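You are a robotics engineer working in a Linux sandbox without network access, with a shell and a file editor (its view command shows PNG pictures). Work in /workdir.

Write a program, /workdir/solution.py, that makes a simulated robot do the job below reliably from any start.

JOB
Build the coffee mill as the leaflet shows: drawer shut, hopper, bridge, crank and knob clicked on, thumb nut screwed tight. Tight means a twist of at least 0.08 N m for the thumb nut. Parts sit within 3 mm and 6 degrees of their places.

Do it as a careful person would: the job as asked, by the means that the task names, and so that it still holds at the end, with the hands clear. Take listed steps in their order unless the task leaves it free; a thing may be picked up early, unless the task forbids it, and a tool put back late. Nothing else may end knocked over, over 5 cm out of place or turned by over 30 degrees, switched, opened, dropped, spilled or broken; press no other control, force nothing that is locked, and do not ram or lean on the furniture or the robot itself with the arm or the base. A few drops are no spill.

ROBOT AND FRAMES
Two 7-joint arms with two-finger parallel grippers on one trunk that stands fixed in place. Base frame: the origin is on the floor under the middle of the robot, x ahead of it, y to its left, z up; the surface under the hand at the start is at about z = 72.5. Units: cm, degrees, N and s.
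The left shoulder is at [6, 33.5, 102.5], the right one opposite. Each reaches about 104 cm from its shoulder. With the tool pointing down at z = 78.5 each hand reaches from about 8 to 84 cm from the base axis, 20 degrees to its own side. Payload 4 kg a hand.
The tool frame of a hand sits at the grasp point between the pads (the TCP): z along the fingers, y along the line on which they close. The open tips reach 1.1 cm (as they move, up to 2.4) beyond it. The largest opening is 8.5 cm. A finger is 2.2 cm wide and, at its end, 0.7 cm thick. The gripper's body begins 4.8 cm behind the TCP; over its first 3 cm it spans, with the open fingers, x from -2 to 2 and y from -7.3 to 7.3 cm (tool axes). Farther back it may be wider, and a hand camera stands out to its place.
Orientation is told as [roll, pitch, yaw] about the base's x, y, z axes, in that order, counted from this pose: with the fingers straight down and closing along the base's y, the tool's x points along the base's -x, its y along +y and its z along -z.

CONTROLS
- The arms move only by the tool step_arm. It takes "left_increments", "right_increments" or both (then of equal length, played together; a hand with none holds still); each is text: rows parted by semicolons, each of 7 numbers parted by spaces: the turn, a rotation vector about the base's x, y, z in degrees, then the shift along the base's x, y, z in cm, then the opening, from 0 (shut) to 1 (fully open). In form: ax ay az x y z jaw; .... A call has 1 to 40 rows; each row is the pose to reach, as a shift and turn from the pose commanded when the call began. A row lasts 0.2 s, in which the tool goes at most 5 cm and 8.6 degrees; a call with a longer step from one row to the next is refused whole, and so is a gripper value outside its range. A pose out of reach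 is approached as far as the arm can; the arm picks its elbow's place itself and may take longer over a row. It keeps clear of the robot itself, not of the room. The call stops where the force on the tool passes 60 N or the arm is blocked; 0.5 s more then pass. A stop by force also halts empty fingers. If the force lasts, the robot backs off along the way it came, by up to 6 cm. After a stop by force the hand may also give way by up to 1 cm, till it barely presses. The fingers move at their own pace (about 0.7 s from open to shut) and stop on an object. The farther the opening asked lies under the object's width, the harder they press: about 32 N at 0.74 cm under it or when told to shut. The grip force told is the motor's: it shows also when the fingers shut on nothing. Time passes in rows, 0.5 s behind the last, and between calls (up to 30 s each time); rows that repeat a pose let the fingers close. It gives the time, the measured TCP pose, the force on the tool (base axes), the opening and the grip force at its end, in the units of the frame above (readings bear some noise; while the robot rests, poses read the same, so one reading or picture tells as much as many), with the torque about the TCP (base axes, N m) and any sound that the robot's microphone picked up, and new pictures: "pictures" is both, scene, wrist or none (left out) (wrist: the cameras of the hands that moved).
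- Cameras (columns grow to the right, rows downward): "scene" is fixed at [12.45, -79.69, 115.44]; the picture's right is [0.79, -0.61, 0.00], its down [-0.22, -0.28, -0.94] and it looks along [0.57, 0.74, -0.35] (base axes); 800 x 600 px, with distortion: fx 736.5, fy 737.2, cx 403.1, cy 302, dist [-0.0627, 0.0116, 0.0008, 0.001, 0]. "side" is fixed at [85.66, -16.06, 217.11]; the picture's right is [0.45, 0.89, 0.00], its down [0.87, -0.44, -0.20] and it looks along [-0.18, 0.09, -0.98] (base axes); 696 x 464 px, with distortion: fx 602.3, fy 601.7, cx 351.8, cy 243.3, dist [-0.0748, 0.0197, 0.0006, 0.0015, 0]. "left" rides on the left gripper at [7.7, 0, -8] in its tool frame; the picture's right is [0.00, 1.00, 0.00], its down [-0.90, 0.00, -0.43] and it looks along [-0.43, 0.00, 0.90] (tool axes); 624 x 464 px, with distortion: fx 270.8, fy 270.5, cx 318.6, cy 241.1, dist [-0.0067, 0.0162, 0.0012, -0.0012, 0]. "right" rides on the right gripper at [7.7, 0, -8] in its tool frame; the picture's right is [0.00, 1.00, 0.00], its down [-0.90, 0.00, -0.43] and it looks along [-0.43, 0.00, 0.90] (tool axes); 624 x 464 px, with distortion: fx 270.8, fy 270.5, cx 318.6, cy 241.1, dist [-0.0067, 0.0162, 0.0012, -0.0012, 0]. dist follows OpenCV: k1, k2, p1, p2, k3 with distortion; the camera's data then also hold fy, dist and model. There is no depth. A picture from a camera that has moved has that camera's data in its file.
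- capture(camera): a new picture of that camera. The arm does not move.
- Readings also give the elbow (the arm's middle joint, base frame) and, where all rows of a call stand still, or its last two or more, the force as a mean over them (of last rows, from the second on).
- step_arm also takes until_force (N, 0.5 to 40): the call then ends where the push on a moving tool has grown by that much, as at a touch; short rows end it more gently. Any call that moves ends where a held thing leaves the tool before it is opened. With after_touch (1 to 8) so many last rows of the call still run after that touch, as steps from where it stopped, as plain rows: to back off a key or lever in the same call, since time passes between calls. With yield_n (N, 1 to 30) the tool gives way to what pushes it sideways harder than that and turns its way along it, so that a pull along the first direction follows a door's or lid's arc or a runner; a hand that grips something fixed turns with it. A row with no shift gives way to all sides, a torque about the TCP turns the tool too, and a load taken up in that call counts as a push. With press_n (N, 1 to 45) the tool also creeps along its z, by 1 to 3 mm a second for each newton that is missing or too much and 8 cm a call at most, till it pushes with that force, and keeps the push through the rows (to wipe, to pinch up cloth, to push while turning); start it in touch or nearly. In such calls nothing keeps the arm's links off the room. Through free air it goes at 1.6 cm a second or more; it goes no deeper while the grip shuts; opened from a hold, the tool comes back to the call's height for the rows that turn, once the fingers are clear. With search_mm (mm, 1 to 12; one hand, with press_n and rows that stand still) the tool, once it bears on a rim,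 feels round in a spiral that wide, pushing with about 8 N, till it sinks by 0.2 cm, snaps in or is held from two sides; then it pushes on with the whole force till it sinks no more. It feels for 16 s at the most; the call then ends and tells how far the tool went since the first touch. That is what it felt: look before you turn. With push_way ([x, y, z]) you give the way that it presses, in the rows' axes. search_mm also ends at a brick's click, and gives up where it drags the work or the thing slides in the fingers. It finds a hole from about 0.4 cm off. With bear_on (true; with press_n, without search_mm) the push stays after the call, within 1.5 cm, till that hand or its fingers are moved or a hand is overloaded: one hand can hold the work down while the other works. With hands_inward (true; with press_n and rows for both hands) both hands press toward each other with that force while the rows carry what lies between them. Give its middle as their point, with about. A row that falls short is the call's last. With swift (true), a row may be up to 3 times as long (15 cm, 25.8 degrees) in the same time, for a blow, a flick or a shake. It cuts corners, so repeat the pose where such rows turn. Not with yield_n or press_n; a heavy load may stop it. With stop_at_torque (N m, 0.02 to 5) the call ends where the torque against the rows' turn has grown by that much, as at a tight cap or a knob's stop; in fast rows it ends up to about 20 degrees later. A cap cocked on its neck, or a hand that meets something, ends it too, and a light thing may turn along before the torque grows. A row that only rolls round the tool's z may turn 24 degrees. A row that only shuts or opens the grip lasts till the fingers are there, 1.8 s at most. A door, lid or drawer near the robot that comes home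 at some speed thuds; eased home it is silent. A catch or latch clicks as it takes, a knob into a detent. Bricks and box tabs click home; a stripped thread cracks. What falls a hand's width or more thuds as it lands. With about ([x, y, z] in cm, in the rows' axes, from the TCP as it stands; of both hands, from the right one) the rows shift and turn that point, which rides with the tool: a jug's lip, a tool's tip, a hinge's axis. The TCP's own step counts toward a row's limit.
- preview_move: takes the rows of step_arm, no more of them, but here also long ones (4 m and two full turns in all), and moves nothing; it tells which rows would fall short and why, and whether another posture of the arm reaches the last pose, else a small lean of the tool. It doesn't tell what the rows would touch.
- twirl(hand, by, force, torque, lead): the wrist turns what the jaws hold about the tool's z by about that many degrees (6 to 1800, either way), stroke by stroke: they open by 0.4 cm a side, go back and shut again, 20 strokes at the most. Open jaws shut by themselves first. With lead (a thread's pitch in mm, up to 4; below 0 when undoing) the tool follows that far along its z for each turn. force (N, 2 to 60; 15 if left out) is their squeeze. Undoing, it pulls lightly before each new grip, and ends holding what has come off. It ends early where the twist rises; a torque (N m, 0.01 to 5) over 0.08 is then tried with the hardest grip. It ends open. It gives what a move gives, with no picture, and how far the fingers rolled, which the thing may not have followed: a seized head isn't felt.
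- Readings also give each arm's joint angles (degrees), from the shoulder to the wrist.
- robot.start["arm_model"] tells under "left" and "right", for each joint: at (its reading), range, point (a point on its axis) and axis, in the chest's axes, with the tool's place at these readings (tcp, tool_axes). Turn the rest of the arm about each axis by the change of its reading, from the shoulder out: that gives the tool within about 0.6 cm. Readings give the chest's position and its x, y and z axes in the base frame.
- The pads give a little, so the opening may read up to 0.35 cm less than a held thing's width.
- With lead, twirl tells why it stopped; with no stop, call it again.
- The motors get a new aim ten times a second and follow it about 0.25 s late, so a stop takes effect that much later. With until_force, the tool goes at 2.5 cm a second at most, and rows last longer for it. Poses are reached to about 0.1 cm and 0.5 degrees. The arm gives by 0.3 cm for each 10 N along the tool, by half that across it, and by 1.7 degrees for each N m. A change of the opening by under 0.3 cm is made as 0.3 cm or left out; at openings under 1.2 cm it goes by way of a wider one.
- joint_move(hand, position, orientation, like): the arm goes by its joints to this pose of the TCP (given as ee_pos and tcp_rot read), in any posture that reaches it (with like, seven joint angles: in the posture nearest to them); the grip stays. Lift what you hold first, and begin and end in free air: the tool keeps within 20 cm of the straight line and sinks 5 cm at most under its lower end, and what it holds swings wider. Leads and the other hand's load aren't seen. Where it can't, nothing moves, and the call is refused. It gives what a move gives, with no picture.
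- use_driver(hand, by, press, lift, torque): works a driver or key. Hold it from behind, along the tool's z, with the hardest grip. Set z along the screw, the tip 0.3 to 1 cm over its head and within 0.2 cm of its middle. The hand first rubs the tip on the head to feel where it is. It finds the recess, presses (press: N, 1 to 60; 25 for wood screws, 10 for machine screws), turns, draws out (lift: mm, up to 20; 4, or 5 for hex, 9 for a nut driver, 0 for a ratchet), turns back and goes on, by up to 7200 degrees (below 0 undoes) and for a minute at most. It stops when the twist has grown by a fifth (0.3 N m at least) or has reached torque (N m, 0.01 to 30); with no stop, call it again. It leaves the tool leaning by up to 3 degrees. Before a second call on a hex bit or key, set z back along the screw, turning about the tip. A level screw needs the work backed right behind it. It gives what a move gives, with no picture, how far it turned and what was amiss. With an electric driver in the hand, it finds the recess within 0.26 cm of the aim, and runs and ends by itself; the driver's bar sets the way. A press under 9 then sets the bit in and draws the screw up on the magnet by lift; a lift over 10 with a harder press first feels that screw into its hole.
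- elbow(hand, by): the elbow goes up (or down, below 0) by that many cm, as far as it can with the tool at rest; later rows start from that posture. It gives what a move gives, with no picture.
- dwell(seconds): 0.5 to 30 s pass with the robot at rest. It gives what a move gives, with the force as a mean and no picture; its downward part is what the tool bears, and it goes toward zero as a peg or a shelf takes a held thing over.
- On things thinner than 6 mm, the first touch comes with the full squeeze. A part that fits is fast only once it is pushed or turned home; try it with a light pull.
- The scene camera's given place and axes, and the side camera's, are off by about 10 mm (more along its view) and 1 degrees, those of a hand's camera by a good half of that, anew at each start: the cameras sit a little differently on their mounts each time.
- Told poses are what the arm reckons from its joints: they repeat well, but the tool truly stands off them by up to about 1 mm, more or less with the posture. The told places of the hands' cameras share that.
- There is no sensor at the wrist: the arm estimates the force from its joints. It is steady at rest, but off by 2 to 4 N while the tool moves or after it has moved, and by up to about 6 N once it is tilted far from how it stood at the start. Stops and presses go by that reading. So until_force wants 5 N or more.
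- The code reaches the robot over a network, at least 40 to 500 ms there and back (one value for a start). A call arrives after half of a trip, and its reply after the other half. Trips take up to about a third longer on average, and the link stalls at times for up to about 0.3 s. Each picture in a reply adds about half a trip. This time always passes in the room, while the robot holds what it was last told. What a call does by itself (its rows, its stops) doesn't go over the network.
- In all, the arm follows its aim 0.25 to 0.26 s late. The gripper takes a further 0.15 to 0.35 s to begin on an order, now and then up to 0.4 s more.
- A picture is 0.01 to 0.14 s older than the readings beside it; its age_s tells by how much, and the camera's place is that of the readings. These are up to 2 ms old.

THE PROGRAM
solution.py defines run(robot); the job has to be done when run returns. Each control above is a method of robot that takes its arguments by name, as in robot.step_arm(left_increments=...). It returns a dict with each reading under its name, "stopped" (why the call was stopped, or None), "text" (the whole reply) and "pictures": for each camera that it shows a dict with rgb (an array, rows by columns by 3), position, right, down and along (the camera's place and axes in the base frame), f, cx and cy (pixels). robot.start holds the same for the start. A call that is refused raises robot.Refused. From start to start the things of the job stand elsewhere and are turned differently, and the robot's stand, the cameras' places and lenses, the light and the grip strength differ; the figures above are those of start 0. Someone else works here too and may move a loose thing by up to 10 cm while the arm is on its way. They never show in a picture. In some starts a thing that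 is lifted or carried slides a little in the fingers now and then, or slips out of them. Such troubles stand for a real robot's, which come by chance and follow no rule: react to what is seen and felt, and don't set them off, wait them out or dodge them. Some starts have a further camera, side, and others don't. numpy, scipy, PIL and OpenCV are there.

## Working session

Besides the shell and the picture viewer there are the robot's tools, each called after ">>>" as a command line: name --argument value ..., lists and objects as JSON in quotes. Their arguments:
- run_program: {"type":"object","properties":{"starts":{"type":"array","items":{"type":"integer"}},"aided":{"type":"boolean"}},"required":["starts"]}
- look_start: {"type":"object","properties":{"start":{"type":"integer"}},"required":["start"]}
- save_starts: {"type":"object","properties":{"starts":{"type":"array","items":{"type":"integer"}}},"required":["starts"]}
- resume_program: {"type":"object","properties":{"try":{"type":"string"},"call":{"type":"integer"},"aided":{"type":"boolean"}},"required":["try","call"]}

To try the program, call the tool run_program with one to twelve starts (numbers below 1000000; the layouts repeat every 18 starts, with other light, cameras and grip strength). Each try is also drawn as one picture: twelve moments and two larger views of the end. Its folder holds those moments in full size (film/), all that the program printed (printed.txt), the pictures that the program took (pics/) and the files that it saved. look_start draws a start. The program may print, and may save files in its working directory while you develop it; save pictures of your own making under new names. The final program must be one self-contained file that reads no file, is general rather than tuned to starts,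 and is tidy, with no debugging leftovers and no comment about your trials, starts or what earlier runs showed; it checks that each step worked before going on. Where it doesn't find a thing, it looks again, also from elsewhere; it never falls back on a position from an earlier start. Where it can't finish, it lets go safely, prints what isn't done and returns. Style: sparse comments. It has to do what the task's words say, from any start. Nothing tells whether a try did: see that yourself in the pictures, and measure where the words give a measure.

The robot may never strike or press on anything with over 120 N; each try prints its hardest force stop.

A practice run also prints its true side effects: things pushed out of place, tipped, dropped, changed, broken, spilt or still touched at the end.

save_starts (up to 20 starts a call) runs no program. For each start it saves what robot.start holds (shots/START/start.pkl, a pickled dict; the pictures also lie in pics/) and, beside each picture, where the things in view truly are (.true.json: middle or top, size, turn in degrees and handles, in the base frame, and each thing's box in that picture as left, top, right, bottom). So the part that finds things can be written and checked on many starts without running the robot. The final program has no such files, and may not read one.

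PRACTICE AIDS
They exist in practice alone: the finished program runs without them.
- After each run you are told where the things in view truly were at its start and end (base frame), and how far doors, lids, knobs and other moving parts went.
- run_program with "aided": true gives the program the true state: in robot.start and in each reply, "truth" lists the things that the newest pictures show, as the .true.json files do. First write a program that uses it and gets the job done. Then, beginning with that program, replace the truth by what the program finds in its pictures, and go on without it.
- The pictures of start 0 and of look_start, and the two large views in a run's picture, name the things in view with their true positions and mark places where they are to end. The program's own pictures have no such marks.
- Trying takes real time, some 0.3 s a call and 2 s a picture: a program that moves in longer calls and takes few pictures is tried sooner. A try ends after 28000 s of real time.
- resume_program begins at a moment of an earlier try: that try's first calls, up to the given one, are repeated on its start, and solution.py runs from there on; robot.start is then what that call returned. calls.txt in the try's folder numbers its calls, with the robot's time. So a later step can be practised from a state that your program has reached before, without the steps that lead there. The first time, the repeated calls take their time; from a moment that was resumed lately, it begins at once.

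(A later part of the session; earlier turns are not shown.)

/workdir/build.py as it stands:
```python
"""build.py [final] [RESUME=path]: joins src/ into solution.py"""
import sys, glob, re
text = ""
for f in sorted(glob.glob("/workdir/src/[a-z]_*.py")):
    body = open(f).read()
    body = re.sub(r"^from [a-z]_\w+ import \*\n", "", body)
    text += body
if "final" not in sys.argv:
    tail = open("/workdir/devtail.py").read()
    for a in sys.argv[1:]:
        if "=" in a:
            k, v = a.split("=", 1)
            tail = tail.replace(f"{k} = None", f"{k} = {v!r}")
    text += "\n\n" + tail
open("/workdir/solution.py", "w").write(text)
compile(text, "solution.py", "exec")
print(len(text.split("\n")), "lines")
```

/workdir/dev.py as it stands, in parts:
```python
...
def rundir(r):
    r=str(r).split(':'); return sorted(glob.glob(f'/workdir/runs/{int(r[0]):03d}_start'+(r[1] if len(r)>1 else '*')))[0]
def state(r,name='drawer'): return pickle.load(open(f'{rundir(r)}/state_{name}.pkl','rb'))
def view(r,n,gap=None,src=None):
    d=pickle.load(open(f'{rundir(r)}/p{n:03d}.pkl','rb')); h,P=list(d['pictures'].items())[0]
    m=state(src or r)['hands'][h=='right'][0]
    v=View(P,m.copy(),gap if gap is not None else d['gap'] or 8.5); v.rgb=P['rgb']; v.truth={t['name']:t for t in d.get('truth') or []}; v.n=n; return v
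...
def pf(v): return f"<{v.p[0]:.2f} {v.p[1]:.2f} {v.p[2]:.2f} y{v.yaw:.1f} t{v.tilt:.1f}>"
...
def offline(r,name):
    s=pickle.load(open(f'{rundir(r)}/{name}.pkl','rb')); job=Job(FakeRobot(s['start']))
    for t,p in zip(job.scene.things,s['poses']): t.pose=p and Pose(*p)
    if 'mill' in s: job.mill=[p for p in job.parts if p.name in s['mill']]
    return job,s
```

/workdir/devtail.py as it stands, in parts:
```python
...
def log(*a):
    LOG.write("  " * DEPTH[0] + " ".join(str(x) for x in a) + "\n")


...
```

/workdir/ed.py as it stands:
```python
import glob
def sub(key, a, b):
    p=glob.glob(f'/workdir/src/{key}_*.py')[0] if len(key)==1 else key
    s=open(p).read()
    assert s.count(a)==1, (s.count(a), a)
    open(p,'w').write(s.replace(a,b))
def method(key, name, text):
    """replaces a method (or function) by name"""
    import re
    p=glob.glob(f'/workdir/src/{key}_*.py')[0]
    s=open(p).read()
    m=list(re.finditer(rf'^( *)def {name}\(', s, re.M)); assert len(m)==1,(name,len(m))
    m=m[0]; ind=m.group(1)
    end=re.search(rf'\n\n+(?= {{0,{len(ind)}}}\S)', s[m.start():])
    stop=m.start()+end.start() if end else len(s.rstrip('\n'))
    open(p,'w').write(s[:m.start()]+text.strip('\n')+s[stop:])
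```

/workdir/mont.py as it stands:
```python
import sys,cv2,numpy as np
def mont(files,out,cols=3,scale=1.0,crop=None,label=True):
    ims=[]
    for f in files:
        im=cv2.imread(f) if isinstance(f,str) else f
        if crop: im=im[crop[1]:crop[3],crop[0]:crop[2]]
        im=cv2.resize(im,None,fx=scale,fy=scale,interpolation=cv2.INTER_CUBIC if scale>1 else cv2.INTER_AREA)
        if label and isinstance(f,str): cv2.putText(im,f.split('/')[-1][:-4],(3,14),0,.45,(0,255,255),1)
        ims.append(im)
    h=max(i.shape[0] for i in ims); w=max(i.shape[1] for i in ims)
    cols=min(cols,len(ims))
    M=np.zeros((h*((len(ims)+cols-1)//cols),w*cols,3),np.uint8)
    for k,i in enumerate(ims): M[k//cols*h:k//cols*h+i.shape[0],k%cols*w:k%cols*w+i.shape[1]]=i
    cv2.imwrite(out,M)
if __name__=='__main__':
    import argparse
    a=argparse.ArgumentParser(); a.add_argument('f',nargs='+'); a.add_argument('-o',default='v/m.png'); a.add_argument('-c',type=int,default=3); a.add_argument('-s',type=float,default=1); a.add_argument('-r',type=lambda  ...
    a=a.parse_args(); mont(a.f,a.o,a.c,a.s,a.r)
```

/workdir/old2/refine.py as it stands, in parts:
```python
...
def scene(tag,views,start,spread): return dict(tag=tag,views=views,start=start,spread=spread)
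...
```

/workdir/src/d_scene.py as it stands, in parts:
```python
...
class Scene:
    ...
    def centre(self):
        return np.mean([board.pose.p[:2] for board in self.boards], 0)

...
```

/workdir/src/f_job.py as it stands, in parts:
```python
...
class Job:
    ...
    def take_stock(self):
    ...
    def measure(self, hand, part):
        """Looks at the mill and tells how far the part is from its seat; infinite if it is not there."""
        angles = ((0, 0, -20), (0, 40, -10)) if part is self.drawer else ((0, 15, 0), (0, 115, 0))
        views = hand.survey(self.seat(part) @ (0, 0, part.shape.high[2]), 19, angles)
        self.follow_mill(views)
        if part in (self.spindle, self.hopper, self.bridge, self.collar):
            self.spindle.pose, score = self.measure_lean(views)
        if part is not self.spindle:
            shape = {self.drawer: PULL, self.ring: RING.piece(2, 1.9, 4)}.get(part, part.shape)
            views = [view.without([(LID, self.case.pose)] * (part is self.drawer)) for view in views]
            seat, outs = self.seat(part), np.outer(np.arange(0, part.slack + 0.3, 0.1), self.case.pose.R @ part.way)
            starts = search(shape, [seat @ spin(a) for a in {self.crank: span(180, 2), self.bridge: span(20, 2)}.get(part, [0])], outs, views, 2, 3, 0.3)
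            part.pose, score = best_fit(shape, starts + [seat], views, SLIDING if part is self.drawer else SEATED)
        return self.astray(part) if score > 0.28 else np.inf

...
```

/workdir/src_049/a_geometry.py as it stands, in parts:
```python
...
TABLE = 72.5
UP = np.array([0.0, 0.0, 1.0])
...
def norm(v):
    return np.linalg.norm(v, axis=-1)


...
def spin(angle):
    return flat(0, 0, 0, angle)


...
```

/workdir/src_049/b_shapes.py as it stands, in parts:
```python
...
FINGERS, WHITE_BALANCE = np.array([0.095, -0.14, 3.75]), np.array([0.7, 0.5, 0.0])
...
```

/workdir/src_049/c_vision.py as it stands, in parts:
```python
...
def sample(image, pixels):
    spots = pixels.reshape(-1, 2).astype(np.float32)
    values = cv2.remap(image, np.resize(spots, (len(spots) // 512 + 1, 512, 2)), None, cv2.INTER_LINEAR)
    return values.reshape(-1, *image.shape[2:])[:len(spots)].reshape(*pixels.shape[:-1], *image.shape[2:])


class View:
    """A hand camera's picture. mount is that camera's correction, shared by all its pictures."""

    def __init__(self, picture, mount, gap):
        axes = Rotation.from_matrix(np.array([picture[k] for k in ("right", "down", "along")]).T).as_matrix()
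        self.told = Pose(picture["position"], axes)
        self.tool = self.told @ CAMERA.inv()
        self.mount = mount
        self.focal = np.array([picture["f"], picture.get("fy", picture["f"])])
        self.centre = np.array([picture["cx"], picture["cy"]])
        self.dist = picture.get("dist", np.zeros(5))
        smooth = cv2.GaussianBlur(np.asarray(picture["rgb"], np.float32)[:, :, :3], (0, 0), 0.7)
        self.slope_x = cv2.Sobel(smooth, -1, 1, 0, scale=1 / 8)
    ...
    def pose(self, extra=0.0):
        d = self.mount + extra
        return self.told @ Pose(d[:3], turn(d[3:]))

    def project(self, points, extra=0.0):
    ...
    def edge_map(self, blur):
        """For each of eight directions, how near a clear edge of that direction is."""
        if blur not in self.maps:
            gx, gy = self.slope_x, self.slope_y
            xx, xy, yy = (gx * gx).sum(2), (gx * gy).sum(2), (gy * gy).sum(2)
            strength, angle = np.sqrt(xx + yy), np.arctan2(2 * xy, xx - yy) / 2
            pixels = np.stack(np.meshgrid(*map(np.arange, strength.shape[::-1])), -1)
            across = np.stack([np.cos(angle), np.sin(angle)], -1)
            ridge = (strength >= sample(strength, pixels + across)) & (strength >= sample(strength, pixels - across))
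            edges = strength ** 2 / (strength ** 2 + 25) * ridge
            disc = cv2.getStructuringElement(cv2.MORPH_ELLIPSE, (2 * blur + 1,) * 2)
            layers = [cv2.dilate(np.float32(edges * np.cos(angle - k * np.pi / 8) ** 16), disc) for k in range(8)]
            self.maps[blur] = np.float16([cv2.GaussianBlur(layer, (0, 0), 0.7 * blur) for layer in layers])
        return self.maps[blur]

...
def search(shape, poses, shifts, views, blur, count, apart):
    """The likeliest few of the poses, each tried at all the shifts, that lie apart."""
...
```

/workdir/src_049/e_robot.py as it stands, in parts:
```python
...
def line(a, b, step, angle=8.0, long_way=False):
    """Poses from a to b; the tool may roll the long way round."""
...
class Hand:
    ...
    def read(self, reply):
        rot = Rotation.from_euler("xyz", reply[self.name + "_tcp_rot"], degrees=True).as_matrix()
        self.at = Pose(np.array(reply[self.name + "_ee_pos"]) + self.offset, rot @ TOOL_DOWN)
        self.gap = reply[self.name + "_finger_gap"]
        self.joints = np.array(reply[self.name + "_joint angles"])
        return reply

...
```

```bash
cd /workdir && for s in 199 200 201 203 204 206; do echo "== $s: $(ls runs/051_start$s | tr '\n' ' ' | cut -c1-60) ... $(ls runs/051_start$s | tail -3 | tr '\n' ' ')"; tail -2 runs/051_start$s/log.txt | cut -c1-170; ls -l --time-style=full-iso runs/051_start$s/log.txt | awk '{print $7}'; done; for s in 198 202 205; do ls -l --time-style=full-iso runs/051_start$s/log.txt runs/051_start$s/p004.pkl | awk '{print $7,$9}'; done; df -h /tmp /workdir /dev/shm; du -sh /tmp /workdir/runs 2>/dev/null
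```

```text
== 199: log.txt p004.pkl p006.pkl p008.pkl p010.pkl p014.pkl p016.pk ... pics printed.txt solution.py 
  > find_front [V4 V6 V8 V10 V14..]
  < find_front  case <58.68 -5.01 72.50 y82.1 t0.0> cpu 0.0
23:17:25.136164930
== 200: log.txt p004.pkl p006.pkl p008.pkl p010.pkl p014.pkl p016.pk ... pics printed.txt solution.py 
  > find_front [V4 V6 V8 V10 V14..]
  < find_front  case <66.02 9.32 72.50 y107.3 t0.0> cpu 0.0
23:17:43.816165613
== 201: log.txt p004.pkl p006.pkl p008.pkl p010.pkl p014.pkl p016.pk ... pics printed.txt solution.py 
    #27 step_arm right 4  t=60.5 [53.02, -15.06, 88.4] [0.2, 22.0, -89.6] F [0.2, 0.6, -0.2] gap 8.52 
    #28 capture right t=None
23:17:48.379599273
== 203: log.txt p004.pkl p006.pkl p008.pkl p010.pkl p014.pkl p016.pk ... pics printed.txt solution.py 
  > find_front [V4 V6 V8 V10 V14..]
  < find_front  case <57.11 5.41 72.50 y88.7 t0.0> cpu 0.0
23:17:30.224165116
== 204: log.txt p004.pkl p006.pkl p008.pkl p010.pkl p014.pkl p016.pk ... pics printed.txt solution.py 
  > find_front [V4 V6 V8 V10 V14..]
  < find_front  case <65.15 0.09 72.50 y-20.6 t0.0> cpu 0.0
23:17:35.768165318
== 206: log.txt p004.pkl p006.pkl p008.pkl p010.pkl p014.pkl p016.pk ... pics printed.txt solution.py 
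    #33 step_arm right 6  t=76.6 [64.38, -27.29, 90.15] [-0.3, -0.2, -100.0] F [0.9, 2.0, -1.0] gap 8.52 
    #34 capture right t=None
23:18:18.856166893
23:47:45.776231473 runs/051_start198/log.txt
23:15:56.438459355 runs/051_start198/p004.pkl
23:46:09.508227954 runs/051_start202/log.txt
23:16:00.946347506 runs/051_start202/p004.pkl
23:48:56.532234059 runs/051_start205/log.txt
23:16:00.583336708 runs/051_start205/p004.pkl
Filesystem      Size  Used Avail Use% Mounted on
/dev/vda        252G   13G   69G  16% /
/dev/vda        252G   13G   69G  16% /
tmpfs           3.9G     0  3.9G   0% /dev/shm
1.3M	/tmp
11G	/workdir/runs
```

```bash
cd /workdir && for d in runs/04[678]* runs/051*; do echo -n "$(basename $d) "; grep "< calibrate" $d/log.txt | tail -1 | sed 's/.*mounts//; s/cpu.*//'; done; sed -n '/STATE drawer/,/STATE spindle/p' runs/051_start205/log.txt | grep "best_fit\|< measure\|< find\|< plan\|^ *!\|gap 0\|< slide\|< inspect\|step_arm left 1 " | cut -c1-200 | head -50
```

```text
046_start91  [0.5, 0.42, 0.32, 0.29, -0.96, 0.04] [-0.72, -0.05, 1.08, -0.66, 0.28, 0.7] 
046_start92  [0.28, -0.65, 0.49, -0.32, -0.03, -0.43] [0.36, -0.22, 0.42, -0.12, -0.02, 0.26] 
046_start96  [0.63, -0.37, 0.62, -0.1, 0.35, -1.08] [0.13, 0.09, 0.87, -0.19, 0.44, -0.14] 
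047_start101  [0.39, 0.07, 0.12, 0.65, -0.88, 0.09] [-0.32, 0.18, -0.34, -0.23, -0.39, -0.52] 
047_start104  [-0.35, -0.3, 1.25, -0.3, -0.2, 0.47] [-0.42, 0.42, 1.21, 0.5, -0.09, 0.34] 
047_start105  [-0.42, 0.08, 1.21, -0.31, -0.2, 0.77] [-0.01, 0.1, 1.03, 0.45, 0.48, -0.05] 
047_start106  [0.68, -0.21, -0.45, -0.41, -0.28, -0.55] [0.36, 0.08, -0.57, 0.63, 0.51, -0.47] 
047_start107  [-0.03, 0.23, -0.75, 0.22, -0.97, -0.02] [0.0, 0.08, 0.88, -0.74, 0.64, 0.58] 
047_start97  [0.22, -0.36, 0.68, -0.62, 0.48, 1.14] [-0.26, -0.12, -0.28, -0.64, -0.03, -0.06] 
048_start108  [-0.14, 0.32, -0.01, 0.45, -0.29, 0.16] [0.3, 0.06, 0.54, -0.31, 0.99, 0.19] 
048_start109  [-0.05, 0.09, -0.54, -0.09, -0.57, -0.08] [0.48, 0.15, -0.21, -0.11, -0.37, -0.35] 
048_start115  [-0.28, -0.06, 0.07, -0.15, -0.29, -0.13] [0.05, 0.21, -0.34, -0.33, 0.02, -0.05] 
048_start123  [0.36, -0.43, -1.16, -0.2, -0.61, 0.13] [0.29, -0.83, -0.51, 0.26, 0.24, -0.26] 
051_start198  [-0.12, -0.15, -0.27, 0.12, -0.11, -0.36] [0.18, 0.29, 2.52, -0.7, 0.94, -0.51] 
051_start199  [0.11, -0.68, 0.86, -0.49, -0.06, -0.13] [-0.22, -0.13, 1.08, 0.41, 0.39, -0.38] 
051_start200  [-0.35, -0.0, 1.15, -0.61, -0.45, 0.18] [-0.09, 0.4, 1.85, 0.23, 0.95, 0.27] 
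051_start201 051_start202  [-0.17, -0.58, 0.66, -0.1, -0.34, -0.34] [-0.23, -0.08, -1.4, -0.1, -0.17, -0.34] 
051_start203  [0.14, 0.02, 0.4, -0.04, -0.9, -0.2] [0.8, 0.16, 0.58, 0.47, 0.27, -0.46] 
051_start204  [-0.38, 0.07, -0.66, -0.18, -0.48, -0.33] [-0.37, -0.35, -0.97, -0.71, 0.53, 0.19] 
051_start205  [-0.87, -0.73, 0.38, -0.18, -0.37, -0.0] [-0.32, -0.6, -0.26, -0.72, 0.22, -0.59] 
051_start206  [0.0, 0.0, 0.0, 0.0, 0.0, 0.0] [0.24, -0.31, 0.48, 0.07, 0.22, 0.31] 
        best_fit <52.56 13.75 72.82 y53.1 t6.8> 0.59
      < inspect [<52.56 13.75 72.82 y53.1 t6.8> 0.59] pose <52.54 13.53 72.33 y52.5 t0.8> cpu 1.4
    < find  pose <52.56 13.75 72.82 y53.1 t6.8> ERR [0.03, -0.03, -0.11] tilt 7/6 cpu 1.4
    < plan [left drawer H7.4 <-0.00 1.78 2.68 y-90.0 t165.0> <49.24 -4.03 73.70 y-89.8 t0.0>] pose <52.56 13.75 72.82 y53.1 t6.8> cpu 0.1
      #94 step_arm left 1  t=254.9 [51.08, 14.49, 75.62] [5.6, -11.1, -38.2] F [-1.8, 1.2, 3.9] gap 7.39 
        best_fit <1.81 0.06 -2.74 y90.0 t1.1> 0.44
      < slide_in True pose <52.56 13.75 72.82 y53.1 t6.8> cpu 0.0
      #103 step_arm left 1  t=276.5 [52.35, -4.0, 76.46] [0.0, -14.8, -179.7] F [-1.3, 0.0, 0.2] gap 8.48 
      best_fit <61.54 -4.13 72.50 y-89.8 t0.0> 0.70
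    best_fit <50.35 -4.07 73.70 y-89.8 t0.0> 0.25
  < measure inf pose <50.35 -4.07 73.70 y-89.8 t0.0> seat <56.18 -4.14 73.70 y-89.8 t0.0> ERR [-0.1, -0.06, 0.17] tilt 0/4 cpu 0.6
! mount: the drawer is not in its place
    best_fit <61.47 -4.03 72.50 y-89.7 t0.0> 0.69
      best_fit <61.46 -4.02 72.50 y-89.5 t0.0> 0.68
    < find_front  case <61.46 -4.02 72.50 y-89.5 t0.0> cpu 0.0
        best_fit <50.54 -4.00 73.33 y-89.3 t3.8> 0.43
      < inspect [<50.54 -4.00 73.33 y-89.3 t3.8> 0.43] pose <50.35 -4.07 73.70 y-89.8 t0.0> cpu 1.3
    < find  pose <50.54 -4.00 73.33 y-89.3 t3.8> ERR [-0.06, -0.0, 0.01] tilt 4/4 cpu 1.3
      best_fit <61.36 -4.02 72.50 y-89.8 t0.0> 0.68
    best_fit <50.24 -3.95 73.70 y-89.8 t0.0> 0.32
  < measure 5.76 pose <50.24 -3.95 73.70 y-89.8 t0.0> seat <56.00 -4.04 73.70 y-89.8 t0.0> ERR [-0.21, 0.06, 0.17] tilt 0/4 cpu 0.5
      #129 step_arm right 1  t=341.0 [52.63, -4.01, 86.51] [0.0, -20.0, 0.1] F [1.9, -1.2, -2.4] gap 0.0 
      #130 step_arm right 4  t=342.8 [45.52, -3.92, 79.88] [-0.1, -0.1, 0.4] F [1.5, 0.0, -1.1] gap 0.0 
      #131 step_arm right 5 [('until_force', 8)] t=344.9 [45.56, -3.92, 77.29] [-0.1, -0.1, 0.4] F [1.2, 0.2, 0.0] gap 0.0 
    #132 step_arm right 23 [('until_force', 12)] t=350.6 [52.15, -3.97, 77.35] [-0.1, 0.1, 0.5] F [-5.6, -0.1, -0.1] gap 0.0 
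    #133 step_arm right 2  t=352.1 [50.89, -4.06, 77.37] [-0.1, -0.2, 0.4] F [-0.5, -0.4, -1.5] gap 0.0 
    #134 step_arm right 1  t=353.3 [50.84, -4.03, 78.36] [-0.1, -0.1, 0.4] F [-0.2, 0.5, -0.7] gap 0.0 
      best_fit <61.52 -4.02 72.50 y-89.8 t0.0> 0.70
    best_fit <56.09 -4.03 73.70 y-89.9 t0.0> 0.39
  < measure 0.07 pose <56.09 -4.03 73.70 y-89.9 t0.0> seat <56.16 -4.03 73.70 y-89.9 t0.0> ERR [-0.06, -0.02, -0.02] tilt 0/0 cpu 0.5
        best_fit <59.80 29.78 73.14 y-7.2 t1.0> 0.73
      < inspect [<59.80 29.78 73.14 y-7.2 t1.0> 0.73] pose <59.86 29.85 73.08 y-11.5 t1.2> cpu 0.6
    < find  pose <59.80 29.78 73.14 y-7.2 t1.0> ERR [0.07, -0.03, -0.16] tilt 1/0 cpu 0.6
    < plan [left ring H4.06 <0.00 0.00 4.34 y0.0 t180.0> <61.52 -4.02 79.00 y50.1 t0.0>] pose <59.80 29.78 73.14 y-7.2 t1.0> cpu 0.3
      #146 step_arm left 1  t=381.0 [59.83, 29.97, 82.7] [-0.1, 0.0, 135.1] F [-1.8, -0.3, 0.2] gap 5.89 
      #150 step_arm left 1  t=391.8 [59.69, 29.82, 77.47] [0.1, -1.4, 7.8] F [-1.2, 0.7, 0.5] gap 0.0 
    ! pick: the fingers did not get hold of the ring
  ! fetch: the fingers did not get hold of the ring
! mount: the fingers did not get hold of the ring
  #151 step_arm left 1  t=393.5 [59.69, 29.82, 77.47] [0.1, -1.4, 7.8] F [-1.1, 0.6, 0.5] gap 1.47 
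    best_fit <61.62 -4.01 72.50 y-89.8 t0.0> 0.71
        #161 step_arm left 1  t=421.6 [36.0, 41.99, 105.46] [0.2, 0.2, 70.0] F [-1.2, -1.0, 0.2] gap 8.51 
        best_fit <59.95 29.84 72.86 y-7.7 t4.4> 0.01
      < inspect [<59.95 29.84 72.86 y-7.7 t4.4> 0.01] pose <59.80 29.78 73.14 y-7.2 t1.0> cpu 0.2
        best_fit <51.79 30.83 73.12 y-1.7 t0.9> 0.72
        best_fit <51.78 30.83 73.12 y-6.2 t0.8> 0.72
        best_fit <51.50 29.37 75.12 y84.4 t106.1> 0.37
        best_fit <52.32 31.86 75.12 y-97.4 t84.5> 0.27
        best_fit <51.75 30.82 76.33 y162.9 t179.4> 0.61
      < inspect [<51.79 30.83 73.12 y-1.7 t0.9> 0.72] pose <59.80 29.78 73.14 y-7.2 t1.0> cpu 1.3
```

```bash
cd /workdir && grep -n "slope_x\|slope_y\|\.tint\b\|edge_map" src/*.py | cut -c1-190; cat > prof.py <<'E'
import sys,time
src=open('mem.py').read().replace("t=time.process_time()\njob.take_stock()","""
def wrap_(cls,n):
    f=getattr(cls,n)
    def g(self,*a,**k):
        t=time.process_time(); r=f(self,*a,**k); print(n,getattr(a[0],'name',''),round(time.process_time()-t,1),rss(),end=' | '); return r
    setattr(cls,n,g)
wrap_(Scene,'place'); wrap_(Scene,'spot'); wrap_(Job,'calibrate')
t=time.process_time()
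job.take_stock()""")
exec(src)
E
OMP_NUM_THREADS=1 python prof.py 51:198
```

```text
src/c_vision.py:24:        self.slope_x = cv2.Sobel(smooth, -1, 1, 0, scale=1 / 8)
src/c_vision.py:25:        self.slope_y = cv2.Sobel(smooth, -1, 0, 1, scale=1 / 8)
src/c_vision.py:26:        self.tint = np.log(smooth + 8) @ np.float32([[1, 0, 0], [-1, -1, 1], [0, 1, 0]])
src/c_vision.py:35:        self.tint -= np.float32((np.median(self.tint[fingers], 0) - FINGERS) * WHITE_BALANCE)
src/c_vision.py:78:            self.maps[colour] = cv2.inRange(self.tint, *colour) > 0
src/c_vision.py:85:        return np.median(self.tint[cells][shown], 0) if shown.mean() > 0.5 else np.full(3, np.nan)
src/c_vision.py:94:    def edge_map(self, blur):
src/c_vision.py:97:            gx, gy = self.slope_x, self.slope_y
src/c_vision.py:117:        return (self.edge_map(blur)[layer, rows, cols] * clear) @ weight, clear @ weight
src/c_vision.py:124:        gx, gy, nx, ny = sample(self.slope_x, spots), sample(self.slope_y, spots), *normals.T[:, :, None, None]
import 85
place  12.7 302 | place  7.2 302 | place case 11.0 302 | calibrate right 0.3 329 | calibrate left 0.3 430 | place  9.2 592 | spot  0.6 592 | spot  0.4 592 | spot  0.2 592 | spot drawer 10.9 592 | spot hopper 0.8 592 | spot spindle 0.8 592 | spot bridge 4.0 592 | spot crank 3.1 592 | spot ring 0.6 592 | spot knob 1.6 592 | spot collar 0.3 592 | spot nut 0.1 592 | peak MB 592 cpu 64.8
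<63.05 22.85 72.50 y88.7 t0.0> <61.56 -29.94 72.50 y75.9 t0.0> <85.17 -4.85 72.50 y3.5 t20.0> <73.71 -54.83 72.43 y-3.5 t0.8> <83.11 -50.27 72.58 y-5.1 t0.4> <92.63 -54.72 72.51 y-6.3 t0.3> <72.85 17.30 73.50 y0.0 t0.0> <58.64 -5.39 72.50 y170.6 t0.0> <50.83 23.16 73.23 y-74.0 t0.4> <70.15 35.12 72.57 y-13.5 t5.6> <72.85 17.30 73.39 y-3.2 t0.4> <75.08 -22.36 73.29 y6.8 t0.8> <72.84 26.44 73.27 y159.7 t0.8> <78.14 -41.51 72.50 y-8.4 t0.5> <54.85 -32.46 73.22 y162.3 t0.4> <52.67 -40.15 72.72 y7.2 t1.0> <80.18 -36.16 73.45 y98.7 t78.8>
[array([-0.12, -0.15, -0.27,  0.12, -0.11, -0.36]), array([ 0.18,  0.29,  2.52, -0.7 ,  0.94, -0.51])]
```

```bash
cd /workdir && python - <<'E'
from ed import *
sub('c','''        self.slope_x = cv2.Sobel(smooth, -1, 1, 0, scale=1 / 8)
        self.slope_y = cv2.Sobel(smooth, -1, 0, 1, scale=1 / 8)
        self.tint = np.log(smooth + 8) @ np.float32([[1, 0, 0], [-1, -1, 1], [0, 1, 0]])
''','''        self.slopes = np.int16([cv2.Sobel(smooth, -1, 1 - k, k, scale=self.GAIN / 8) for k in (0, 1)])
''')
sub('c','''        self.tint -= np.float32((np.median(self.tint[fingers], 0) - FINGERS) * WHITE_BALANCE)
''','''        tint = np.log(smooth + 8) @ np.float32([[1, 0, 0], [-1, -1, 1], [0, 1, 0]])
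        self.tint = np.float16(tint - (np.median(tint[fingers], 0) - FINGERS) * WHITE_BALANCE)
''')
sub('c','''shared by all its pictures."""

''','''shared by all its pictures."""
    GAIN = np.float32(250)  # slopes and edge maps are kept as whole numbers

''')
sub('c','cv2.inRange(self.tint, *colour)','cv2.inRange(np.float32(self.tint), *colour)')
sub('c','np.median(self.tint[cells][shown], 0)','np.median(np.float32(self.tint[cells][shown]), 0)')
sub('c','gx, gy = self.slope_x, self.slope_y','gx, gy = self.slopes / self.GAIN')
sub('c','self.maps[blur] = np.float16([cv2.GaussianBlur(layer, (0, 0), 0.7 * blur) for layer in layers])','self.maps[blur] = np.uint8([cv2.GaussianBlur(layer, (0, 0), 0.7 * blur) * self.GAIN + 0.5 for layer in layers])')
sub('c','* clear) @ weight, clear @ weight','* clear) @ weight / self.GAIN, clear @ weight')
sub('c','''        gx, gy, nx, ny = sample(self.slope_x, spots), sample(self.slope_y, spots), *normals.T[:, :, None, None]
''','''        gx, gy = (sample(slope, spots) / self.GAIN for slope in self.slopes)
        nx, ny = normals.T[:, :, None, None]
''')
sub('f','''            starts = search(shape, [seat @ spin(a)''','''            outs = np.concatenate([outs, outs[30:] - 0.45 * UP])  # a half open drawer may sag
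            starts = search(shape, [seat @ spin(a)''')
E
OMP_NUM_THREADS=1 python prof.py 51:198
cat > t3.py <<'E'
from dev import *
for r,ns in (('51:205',None),):
    job,s=offline(r,'state_drawer')
    txt=open(rundir(r)+'/log.txt').read()
    import re
    for m in re.finditer(r'> measure (\w+) drawer\n(.*?)< measure ([^\n]*)',txt,re.S):
        ns=[int(x) for x in re.findall(r'#(\d+) capture',m.group(2))]
        Hand.survey=lambda self,*a:[view(r,n) for n in ns]
        out=job.measure(job.left,job.drawer); print(ns,round(out,2),pf(job.drawer.pose),'was',m.group(3)[:50])
E
OMP_NUM_THREADS=1 python t3.py
```

```text
import 85
place  12.4 235 | place  7.0 235 | place case 10.9 235 | calibrate right 0.3 242 | calibrate left 0.3 297 | place  9.0 403 | spot  0.6 403 | spot  0.4 403 | spot  0.2 403 | spot drawer 10.7 403 | spot hopper 0.8 403 | spot spindle 0.8 403 | spot bridge 4.1 403 | spot crank 3.3 403 | spot ring 0.6 403 | spot knob 1.6 403 | spot collar 0.3 403 | spot nut 0.1 403 | peak MB 403 cpu 64.1
<63.05 22.85 72.50 y88.7 t0.0> <61.56 -29.94 72.50 y75.9 t0.0> <85.17 -4.85 72.50 y3.5 t20.0> <73.71 -54.83 72.43 y-3.7 t0.8> <83.12 -50.27 72.58 y-5.1 t0.4> <92.63 -54.72 72.51 y-6.3 t0.4> <72.85 17.30 73.50 y0.0 t0.0> <58.64 -5.39 72.50 y170.6 t0.0> <50.83 23.16 73.23 y-74.0 t0.4> <70.15 35.12 72.57 y-13.5 t5.5> <72.85 17.30 73.39 y-2.5 t0.4> <75.08 -22.36 73.29 y6.3 t0.8> <72.84 26.44 73.27 y159.7 t0.8> <78.14 -41.51 72.50 y-8.4 t0.5> <54.85 -32.46 73.22 y162.3 t0.4> <52.67 -40.15 72.72 y7.2 t1.1> <80.18 -36.16 73.45 y98.7 t78.8>
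[array([-0.12, -0.15, -0.27,  0.12, -0.11, -0.36]), array([ 0.18,  0.29,  2.52, -0.7 ,  0.94, -0.51])]
[106, 108] 5.74 <50.43 -3.98 73.25 y-89.8 t0.0> was inf pose <50.35 -4.07 73.70 y-89.8 t0.0> seat <56.
[126, 128] 5.72 <50.27 -3.98 73.25 y-89.7 t0.0> was 5.76 pose <50.24 -3.95 73.70 y-89.8 t0.0> seat <56
[137, 139] 0.05 <56.09 -4.03 73.70 y-89.9 t0.0> was 0.07 pose <56.09 -4.03 73.70 y-89.9 t0.0> seat <56
[449, 451] 0.05 <56.30 -4.04 73.70 y-90.0 t0.0> was 0.05 pose <56.30 -4.04 73.70 y-90.1 t0.0> seat <56
```

```bash
cd /workdir && python build.py && (nohup sh -c 'for i in $(seq 1 200); do echo $(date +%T) $(free -m | awk "/Mem/{print \$3}"); sleep 10; done' > memlog.txt 2>&1 &)
```

```text
1721 lines
```

>>> run_program --starts '[217,218,219,221,222,224]' --aided true

```text
start 217: the program ran to its end; ended at 2649 s after 1008 calls; force stops 0; side effects: mill drawer on the floor; picture: runs/052_start217/film.png
truly, at the start (base frame, cm): coffee mill case middle [58.3, -4.9, 76.6], turned 82.0 degrees; grounds drawer middle [61.2, 17.8, 75.5], turned 8.0 degrees; burr ring middle [51.9, 31.5, 74.8], turned 178.0 degrees; burr spindle middle [74.3, 19.0, 79.1], turned -88.0 degrees; notched collar middle [71.5, -34.2, 73.7], turned 150.0 degrees; bean hopper middle [76.7, -20.1, 75.1], turned -180.0 degrees; bearing bridge middle [73.9, 28.0, 74.3], turned 42.0 degrees; mill crank middle [61.4, -23.8, 74.4], turned 61.0 degrees; thumb nut middle [65.3, -37.9, 74.2], turned -9.0 degrees; crank knob middle [74.6, -45.8, 73.7], turned -86.0 degrees; cream prep board middle [64.1, 24.3, 73.4], turned -88.0 degrees; green prep board middle [65.1, -32.1, 72.9], turned -91.0 degrees
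truly, at the end (base frame, cm): coffee mill case middle [63.5, -1.1, 76.6], turned -90.0 degrees; grounds drawer middle [57.7, 45.1, 2.0], turned 77.0 degrees; burr ring middle [51.9, 31.5, 74.8], turned 178.0 degrees; burr spindle middle [74.3, 19.0, 79.1], turned -88.0 degrees; notched collar middle [71.5, -34.2, 73.7], turned 150.0 degrees; bean hopper middle [76.7, -20.1, 75.1], turned -180.0 degrees; bearing bridge middle [73.9, 28.0, 74.3], turned 42.0 degrees; mill crank middle [61.4, -23.8, 74.4], turned 61.0 degrees; thumb nut middle [65.3, -37.9, 74.2], turned -9.0 degrees; crank knob middle [74.6, -45.8, 73.7], turned -86.0 degrees; green prep board middle [65.1, -32.1, 72.9], turned -91.0 degrees
Trouble: the drawer slipped out of the fingers.
Trouble: the drawer was not found.
Trouble: the drawer was not found.
Trouble: the drawer was not found.
Trouble: the drawer was not found.
Trouble: the drawer was not found.
Trouble: the drawer was not found.
Trouble: the drawer was not found.
Trouble: the drawer was not found.
Trouble: the drawer was not found.
Trouble: the drawer was not found.
Trouble: the drawer was not found.
Not done: drawer, ring, spindle, hopper, bridge, collar, crank, nut, knob
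calls 1008 t 2648.8 cpu 784

start 218: the program ran to its end; ended at 950 s after 399 calls; force stops 0; side effects: none; picture: runs/052_start218/film.png
truly, at the start (base frame, cm): coffee mill case middle [65.9, 9.2, 76.6], turned 107.0 degrees; grounds drawer middle [53.9, 26.6, 75.5], turned -114.0 degrees; burr ring middle [56.8, 41.6, 74.8], turned -111.0 degrees; burr spindle middle [72.5, 26.5, 79.1], turned -92.0 degrees; notched collar middle [55.4, -19.2, 73.7], turned -27.0 degrees; bean hopper middle [74.7, -12.3, 75.3], turned 165.0 degrees; bearing bridge middle [65.8, 39.0, 74.0], turned -84.0 degrees; mill crank middle [48.2, -10.6, 74.1], turned -83.0 degrees; thumb nut middle [59.1, -30.9, 74.2], turned 11.0 degrees; crank knob middle [71.4, -26.8, 74.5], turned 141.0 degrees; cream prep board middle [62.7, 32.3, 73.4], turned -92.0 degrees; green prep board middle [63.7, -23.0, 72.9], turned -84.0 degrees
truly, at the end (base frame, cm): coffee mill case middle [62.4, 3.0, 76.6], turned -91.0 degrees; grounds drawer middle [59.7, 3.1, 75.9], turned -91.0 degrees; burr ring middle [62.1, 3.1, 80.2], turned -54.0 degrees; burr spindle middle [62.1, 3.0, 83.5], turned -41.0 degrees; notched collar middle [62.1, 3.0, 86.5], turned -85.0 degrees; bean hopper middle [62.1, 3.0, 82.7], turned 125.0 degrees; bearing bridge middle [62.1, 3.0, 85.1], turned -91.0 degrees; mill crank middle [62.1, -0.9, 88.0], turned -91.0 degrees; thumb nut middle [62.1, 2.9, 89.1], turned -21.0 degrees; crank knob middle [62.0, -4.9, 89.6], turned -41.0 degrees; cream prep board middle [62.7, 32.3, 73.4], turned -92.0 degrees
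The coffee mill is built.
calls 399 t 949.5 cpu 100

start 219: the program ran to its end; ended at 1120 s after 473 calls; force stops 0; side effects: none; picture: runs/052_start219/film.png
truly, at the start (base frame, cm): coffee mill case middle [53.4, -11.1, 76.6], turned -176.0 degrees; grounds drawer middle [53.8, 7.0, 75.5], turned 169.0 degrees; burr ring middle [67.8, 13.4, 74.8], turned -105.0 degrees; burr spindle middle [64.2, 5.1, 79.1], turned -90.0 degrees; notched collar middle [67.5, -37.6, 73.7], turned -142.0 degrees; bean hopper middle [50.4, -45.3, 75.3], turned -19.0 degrees; bearing bridge middle [71.8, 26.5, 73.5], turned 175.0 degrees; mill crank middle [71.6, -29.1, 73.6], turned -83.0 degrees; thumb nut middle [44.1, -36.4, 74.2], turned -29.0 degrees; crank knob middle [60.9, -23.7, 74.0], turned 48.0 degrees; green prep board middle [56.4, -36.5, 72.9], turned -81.0 degrees; cream prep board middle [54.3, 10.7, 73.4], turned -90.0 degrees
truly, at the end (base frame, cm): coffee mill case middle [55.5, -11.7, 76.6], turned -90.0 degrees; grounds drawer middle [52.8, -11.7, 75.9], turned -90.0 degrees; burr ring middle [55.2, -11.7, 80.2], turned -64.0 degrees; burr spindle middle [55.2, -11.7, 83.5], turned -57.0 degrees; notched collar middle [55.2, -11.7, 86.5], turned 151.0 degrees; bean hopper middle [55.2, -11.7, 82.7], turned 4.0 degrees; bearing bridge middle [55.2, -11.7, 85.1], turned 90.0 degrees; mill crank middle [55.2, -15.6, 88.0], turned -90.0 degrees; thumb nut middle [55.2, -11.8, 89.1], turned -104.0 degrees; crank knob middle [55.2, -19.6, 89.6], turned -65.0 degrees; green prep board middle [56.4, -36.5, 72.9], turned -81.0 degrees
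Trouble: the crank has moved.
Trouble: joint_move was refused: it found no way there; nothing moved.
The coffee mill is built.
calls 473 t 1120.3 cpu 145

start 221: the program ran to its end; ended at 1097 s after 473 calls; force stops 0; side effects: none; picture: runs/052_start221/film.png
truly, at the start (base frame, cm): coffee mill case middle [56.8, 5.4, 76.6], turned 89.0 degrees; grounds drawer middle [40.0, 29.8, 75.5], turned -69.0 degrees; burr ring middle [55.9, 32.2, 74.8], turned -162.0 degrees; burr spindle middle [63.8, 27.8, 79.1], turned -93.0 degrees; notched collar middle [54.5, -28.7, 73.7], turned 159.0 degrees; bean hopper middle [60.0, -10.5, 75.2], turned -168.0 degrees; bearing bridge middle [63.3, 20.3, 73.5], turned -179.0 degrees; mill crank middle [43.1, -9.4, 74.1], turned 140.0 degrees; thumb nut middle [63.7, -32.3, 74.2], turned 175.0 degrees; crank knob middle [41.4, -29.1, 74.5], turned -138.0 degrees; green prep board middle [51.2, -21.9, 72.9], turned -92.0 degrees; cream prep board middle [54.1, 33.8, 73.4], turned -93.0 degrees
truly, at the end (base frame, cm): coffee mill case middle [53.1, 5.7, 76.6], turned -89.0 degrees; grounds drawer middle [50.4, 5.7, 75.9], turned -89.0 degrees; burr ring middle [52.8, 5.8, 80.2], turned -132.0 degrees; burr spindle middle [52.8, 5.7, 83.5], turned -30.0 degrees; notched collar middle [52.8, 5.7, 86.5], turned 125.0 degrees; bean hopper middle [52.8, 5.7, 82.7], turned 136.0 degrees; bearing bridge middle [52.8, 5.7, 85.1], turned -89.0 degrees; mill crank middle [52.9, 1.8, 88.0], turned -88.0 degrees; thumb nut middle [52.8, 5.6, 89.1], turned 156.0 degrees; crank knob middle [53.0, -2.2, 89.6], turned -47.0 degrees; cream prep board middle [54.1, 33.8, 73.4], turned -93.0 degrees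; yellow beaker middle [63.5, -45.0, 76.9], turned -90.0 degrees; green prep board middle [51.2, -21.9, 72.9], turned -92.0 degrees; yellow beaker lid middle [62.5, -55.5, 73.5], turned -90.0 degrees
Trouble: the fingers did not get hold of the bridge.
Trouble: the crank slipped out of the fingers.
The coffee mill is built.
calls 473 t 1097.1 cpu 155

start 222: the program ran to its end; ended at 931 s after 412 calls; force stops 0; side effects: none; picture: runs/052_start222/film.png
truly, at the start (base frame, cm): coffee mill case middle [65.2, 0.3, 76.6], turned -21.0 degrees; grounds drawer middle [53.7, 20.6, 75.5], turned 84.0 degrees; burr ring middle [66.8, 16.5, 74.6], turned -144.0 degrees; burr spindle middle [72.2, 23.3, 79.1], turned -85.0 degrees; notched collar middle [58.6, -20.2, 73.7], turned 69.0 degrees; bean hopper middle [78.3, -22.0, 75.0], turned 86.0 degrees; bearing bridge middle [68.2, 35.1, 74.3], turned 56.0 degrees; mill crank middle [57.8, -32.8, 74.4], turned 71.0 degrees; thumb nut middle [46.2, -36.2, 74.2], turned 20.0 degrees; crank knob middle [47.7, -25.8, 74.5], turned -65.0 degrees; cream prep board middle [61.8, 28.0, 73.4], turned -85.0 degrees; green prep board middle [60.8, -28.6, 72.9], turned -98.0 degrees
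truly, at the end (base frame, cm): coffee mill case middle [61.9, -0.3, 76.6], turned -90.0 degrees; grounds drawer middle [59.2, -0.4, 75.9], turned -90.0 degrees; burr ring middle [61.6, -0.3, 80.2], turned -93.0 degrees; burr spindle middle [61.5, -0.4, 83.5], turned -41.0 degrees; notched collar middle [61.6, -0.4, 86.5], turned 23.0 degrees; bean hopper middle [61.6, -0.3, 82.7], turned 154.0 degrees; bearing bridge middle [61.6, -0.3, 85.1], turned 90.0 degrees; mill crank middle [61.5, -4.2, 88.0], turned -90.0 degrees; thumb nut middle [61.5, -0.4, 89.1], turned 97.0 degrees; crank knob middle [61.5, -8.2, 89.6], turned -50.0 degrees; green prep board middle [60.8, -28.6, 72.9], turned -98.0 degrees; cream prep board middle [61.8, 28.0, 73.4], turned -85.0 degrees
The coffee mill is built.
calls 412 t 931.2 cpu 108

start 224: the program ran to its end; ended at 943 s after 411 calls; force stops 0; side effects: none; picture: runs/052_start224/film.png
truly, at the start (base frame, cm): coffee mill case middle [53.8, -3.0, 76.6], turned -168.0 degrees; grounds drawer middle [48.4, 18.5, 75.5], turned 114.0 degrees; burr ring middle [68.1, 29.3, 74.8], turned -32.0 degrees; burr spindle middle [63.4, 17.9, 79.1], turned -92.0 degrees; notched collar middle [46.3, -40.1, 73.7], turned -59.0 degrees; bean hopper middle [41.2, -18.1, 75.2], turned 53.0 degrees; bearing bridge middle [51.4, 32.2, 74.3], turned -150.0 degrees; mill crank middle [39.8, -29.0, 74.4], turned -13.0 degrees; thumb nut middle [73.2, -24.6, 73.4], turned 38.0 degrees; crank knob middle [63.4, -20.3, 74.0], turned 16.0 degrees; green prep board middle [51.4, -31.0, 72.9], turned -96.0 degrees; cream prep board middle [53.6, 23.8, 73.4], turned -92.0 degrees; yellow beaker middle [63.5,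 -55.0, 76.9], turned -90.0 degrees; green beaker middle [73.0, -50.5, 76.9], turned -90.0 degrees
truly, at the end (base frame, cm): coffee mill case middle [52.9, -1.0, 76.6], turned -90.0 degrees; grounds drawer middle [50.2, -1.0, 75.9], turned -90.0 degrees; burr ring middle [52.6, -1.0, 80.2], turned 17.0 degrees; burr spindle middle [52.6, -1.0, 83.5], turned -31.0 degrees; notched collar middle [52.6, -1.0, 86.5], turned -88.0 degrees; bean hopper middle [52.6, -1.0, 82.7], turned 15.0 degrees; bearing bridge middle [52.6, -1.0, 85.1], turned -90.0 degrees; mill crank middle [52.5, -4.8, 88.0], turned -92.0 degrees; thumb nut middle [52.6, -1.1, 89.1], turned -2.0 degrees; crank knob middle [52.3, -8.9, 89.6], turned -51.0 degrees; green prep board middle [51.4, -31.0, 72.9], turned -96.0 degrees; cream prep board middle [53.6, 23.8, 73.4], turned -92.0 degrees; yellow beaker middle [63.5, -55.0, 76.9], turned -90.0 degrees
The coffee mill is built.
calls 411 t 942.5 cpu 103
```

```bash
cd /workdir; sort -k2 -n memlog.txt | tail -1; sed -n '/STATE drawer/,/drawer slipped/p' runs/052_start217/log.txt | grep -v "capture\|best_fit" | cut -c1-330 | tail -22; sed -n '/! mount: the drawer slipped/,$p' runs/052_start217/log.txt | grep "^ *#" | head -12 | cut -c1-220; grep -n thud runs/052_start217/log.txt | cut -c1-250
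```

```text
00:05:40 2602
STATE drawer at call 85
> mount drawer
  > fetch drawer
    > find drawer
      #86 step_arm right 3  t=210.7 [58.53, -1.04, 101.56] [-0.1, -21.8, 0.2] F [-0.5, -1.0, -1.0] gap 8.53 
      #87 joint_move right   t=215.5 [35.99, -42.03, 105.46] [0.2, 0.2, -70.0] F [-0.5, 1.3, 1.5] gap 8.53 
      > inspect left drawer <61.74 14.70 73.12 y7.6 t0.6>
        #88 step_arm left 10  t=218.5 [59.06, 17.2, 88.24] [0.3, 0.3, 14.8] F [-0.1, -0.9, 0.5] gap 8.53 
        #90 step_arm left 17  t=223.4 [62.86, 16.13, 88.33] [-0.1, -0.4, 135.2] F [0.2, -1.1, 0.4] gap 8.53 
      < inspect [<61.69 14.64 73.30 y7.7 t0.0> 0.61] pose <61.74 14.70 73.12 y7.6 t0.6> cpu 1.3
    < find  pose <61.69 14.64 73.30 y7.7 t0.0> ERR [0.07, -0.04, -0.03] tilt 0/0 cpu 1.3
    > plan left drawer seat_places
    < plan [left drawer H7.4 <0.00 1.60 2.70 y0.0 t180.0> <51.26 -1.23 73.70 y-89.9 t0.0>] pose <61.69 14.64 73.30 y7.7 t0.0> cpu 0.0
    > pick left drawer H7.4 <0.00 1.60 2.70 y0.0 t180.0>
      #92 step_arm left 19  t=229.9 [61.43, 16.35, 81.0] [-0.2, 0.2, -82.2] F [1.0, -0.6, 0.4] gap 8.53 
      #94 step_arm left 7 [('until_force', 8)] t=233.5 [61.5, 16.25, 75.92] [0.1, 0.0, -82.3] F [-0.1, -1.2, 1.7] gap 8.53 
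      #95 step_arm left 1  t=235.7 [61.49, 16.25, 75.97] [0.1, 0.0, -82.3] F [0.4, -1.1, 1.9] gap 7.4 
      #96 step_arm left 3  t=237.1 [61.46, 16.21, 77.51] [0.1, 0.0, -82.3] F [-0.5, -1.1, -3.6] gap 7.4 
    < pick  pose <61.69 14.64 73.30 y7.7 t0.0> cpu 0.1
    > insert left drawer 0.00
      #97 step_arm left 15  t=241.1 [48.22, 8.76, 77.33] [0.1, 0.2, 180.0] F [0.5, 0.5, 0.5] gap 0.4 STOP stopped in row 15 (left hand): the held thing left the tool; the commanded pose is now the measured one stopped in row 15 (left hand): the held thing left the tool; the commanded pose is now the measured one
    ! insert: the drawer slipped out of the fingers
    #98 step_arm left 6  t=243.4 [48.21, 8.74, 101.52] [0.1, 0.2, -179.9] F [0.1, -0.9, -0.5] gap 0.4 
    #99 joint_move left   t=252.5 [35.96, 42.01, 105.47] [0.0, 0.0, 69.9] F [2.7, -2.4, -0.4] gap 0.4 
  #100 step_arm right 12  t=255.9 [57.56, 0.54, 97.45] [-0.4, 0.0, -14.8] F [0.8, 0.4, 0.0] gap 8.53 
  #101 capture right t=None
  #102 step_arm right 17  t=260.7 [62.86, 0.51, 98.33] [4.6, 14.4, -134.6] F [-0.1, 0.5, 1.2] gap 8.53 
  #103 capture right t=None
    #104 step_arm right 7  t=264.9 [63.23, -1.05, 88.93] [-0.2, 0.1, -179.8] F [-0.7, 0.5, 0.0] gap 8.53 
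    #105 capture right t=None
    #106 step_arm right 13  t=269.1 [63.16, -1.12, 88.99] [-0.2, -0.1, -90.0] F [-0.9, -0.1, -0.9] gap 8.53 
    #107 capture right t=None
    #108 step_arm right 13  t=273.1 [58.58, -1.06, 89.72] [0.1, -22.0, -0.1] F [0.6, 0.9, -0.1] gap 8.53 
    #109 capture right t=None
183:      #112 step_arm left 1  t=282.8 [35.98, 42.0, 105.46] [-0.1, 0.0, 69.9] F [0.7, -2.0, 1.2] gap 8.53  heard: thud
```

View /workdir/runs/052_start217/film.png

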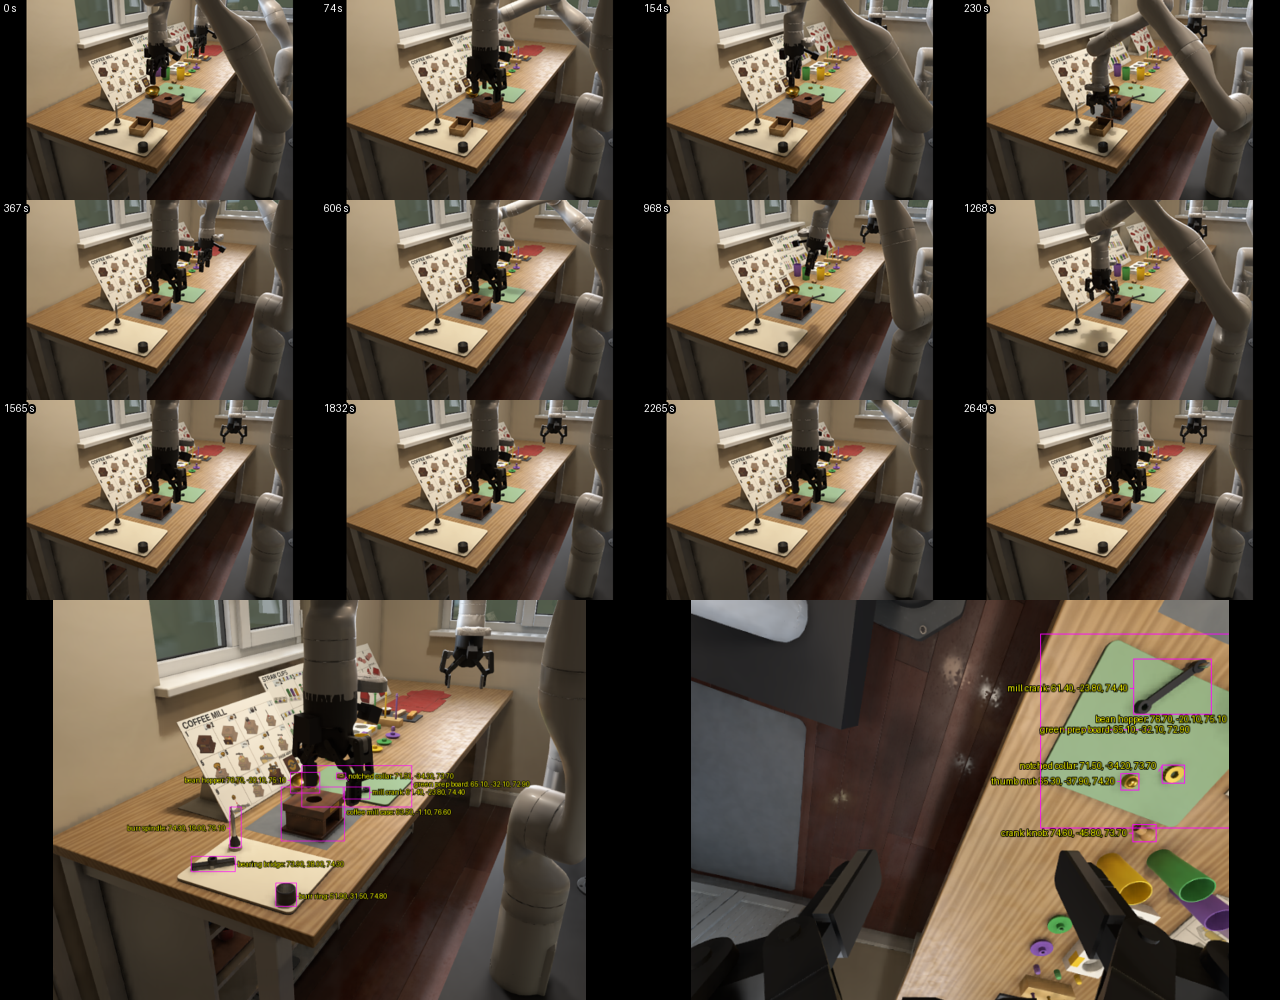

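```bash
cd /workdir && cat > edge.py <<'E'
from dev import *
import os
ims=[]
for r in sys.argv[1:]:
    s=state(r); job,_=offline(r,'state_drawer')
    xs,ys=np.meshgrid(np.arange(95,20,-0.25),np.arange(60,-60,-0.25),indexing='ij')
    P=np.stack([xs,ys,np.full(xs.shape,TABLE)],-1)
    acc=np.zeros(xs.shape+(3,)); best=np.full(xs.shape,1e9)
    for n in (4,6,8,10,14,16,18,20):
        try: v=view(r,n)
        except Exception: continue
        px=v.project(P); ok=sample(v.clear,px)>0.99
        d=norm(P-v.told.p); use=ok&(d<best)
        acc[use]=sample(np.ascontiguousarray(v.rgb),px)[use]; best[use]=d[use]
    im=np.ascontiguousarray(acc[:,:,::-1].astype(np.uint8))
    for x in range(30,60,10):
        row=int((95-x)/0.25); cv2.line(im,(200,row),(280,row),(0,0,255),1); cv2.putText(im,str(x),(282,row+4),0,0.4,(0,0,255),1)
    c=job.case.pose.p; cv2.circle(im,(int((60-c[1])/0.25),int((95-c[0])/0.25)),3,(255,0,0),-1)
    cv2.putText(im,f"{r} c{job.scene.centre()[0]:.1f} case{c[0]:.1f}",(5,15),0,0.5,(255,255,255),1)
    ims.append(im)
cv2.imwrite('m1.png',np.vstack([np.hstack(ims[k:k+3]) for k in range(0,len(ims),3)]))
E
OMP_NUM_THREADS=1 python edge.py 52:217 52:218 52:219 52:221 52:222 51:202
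```

```text
(no output)
```

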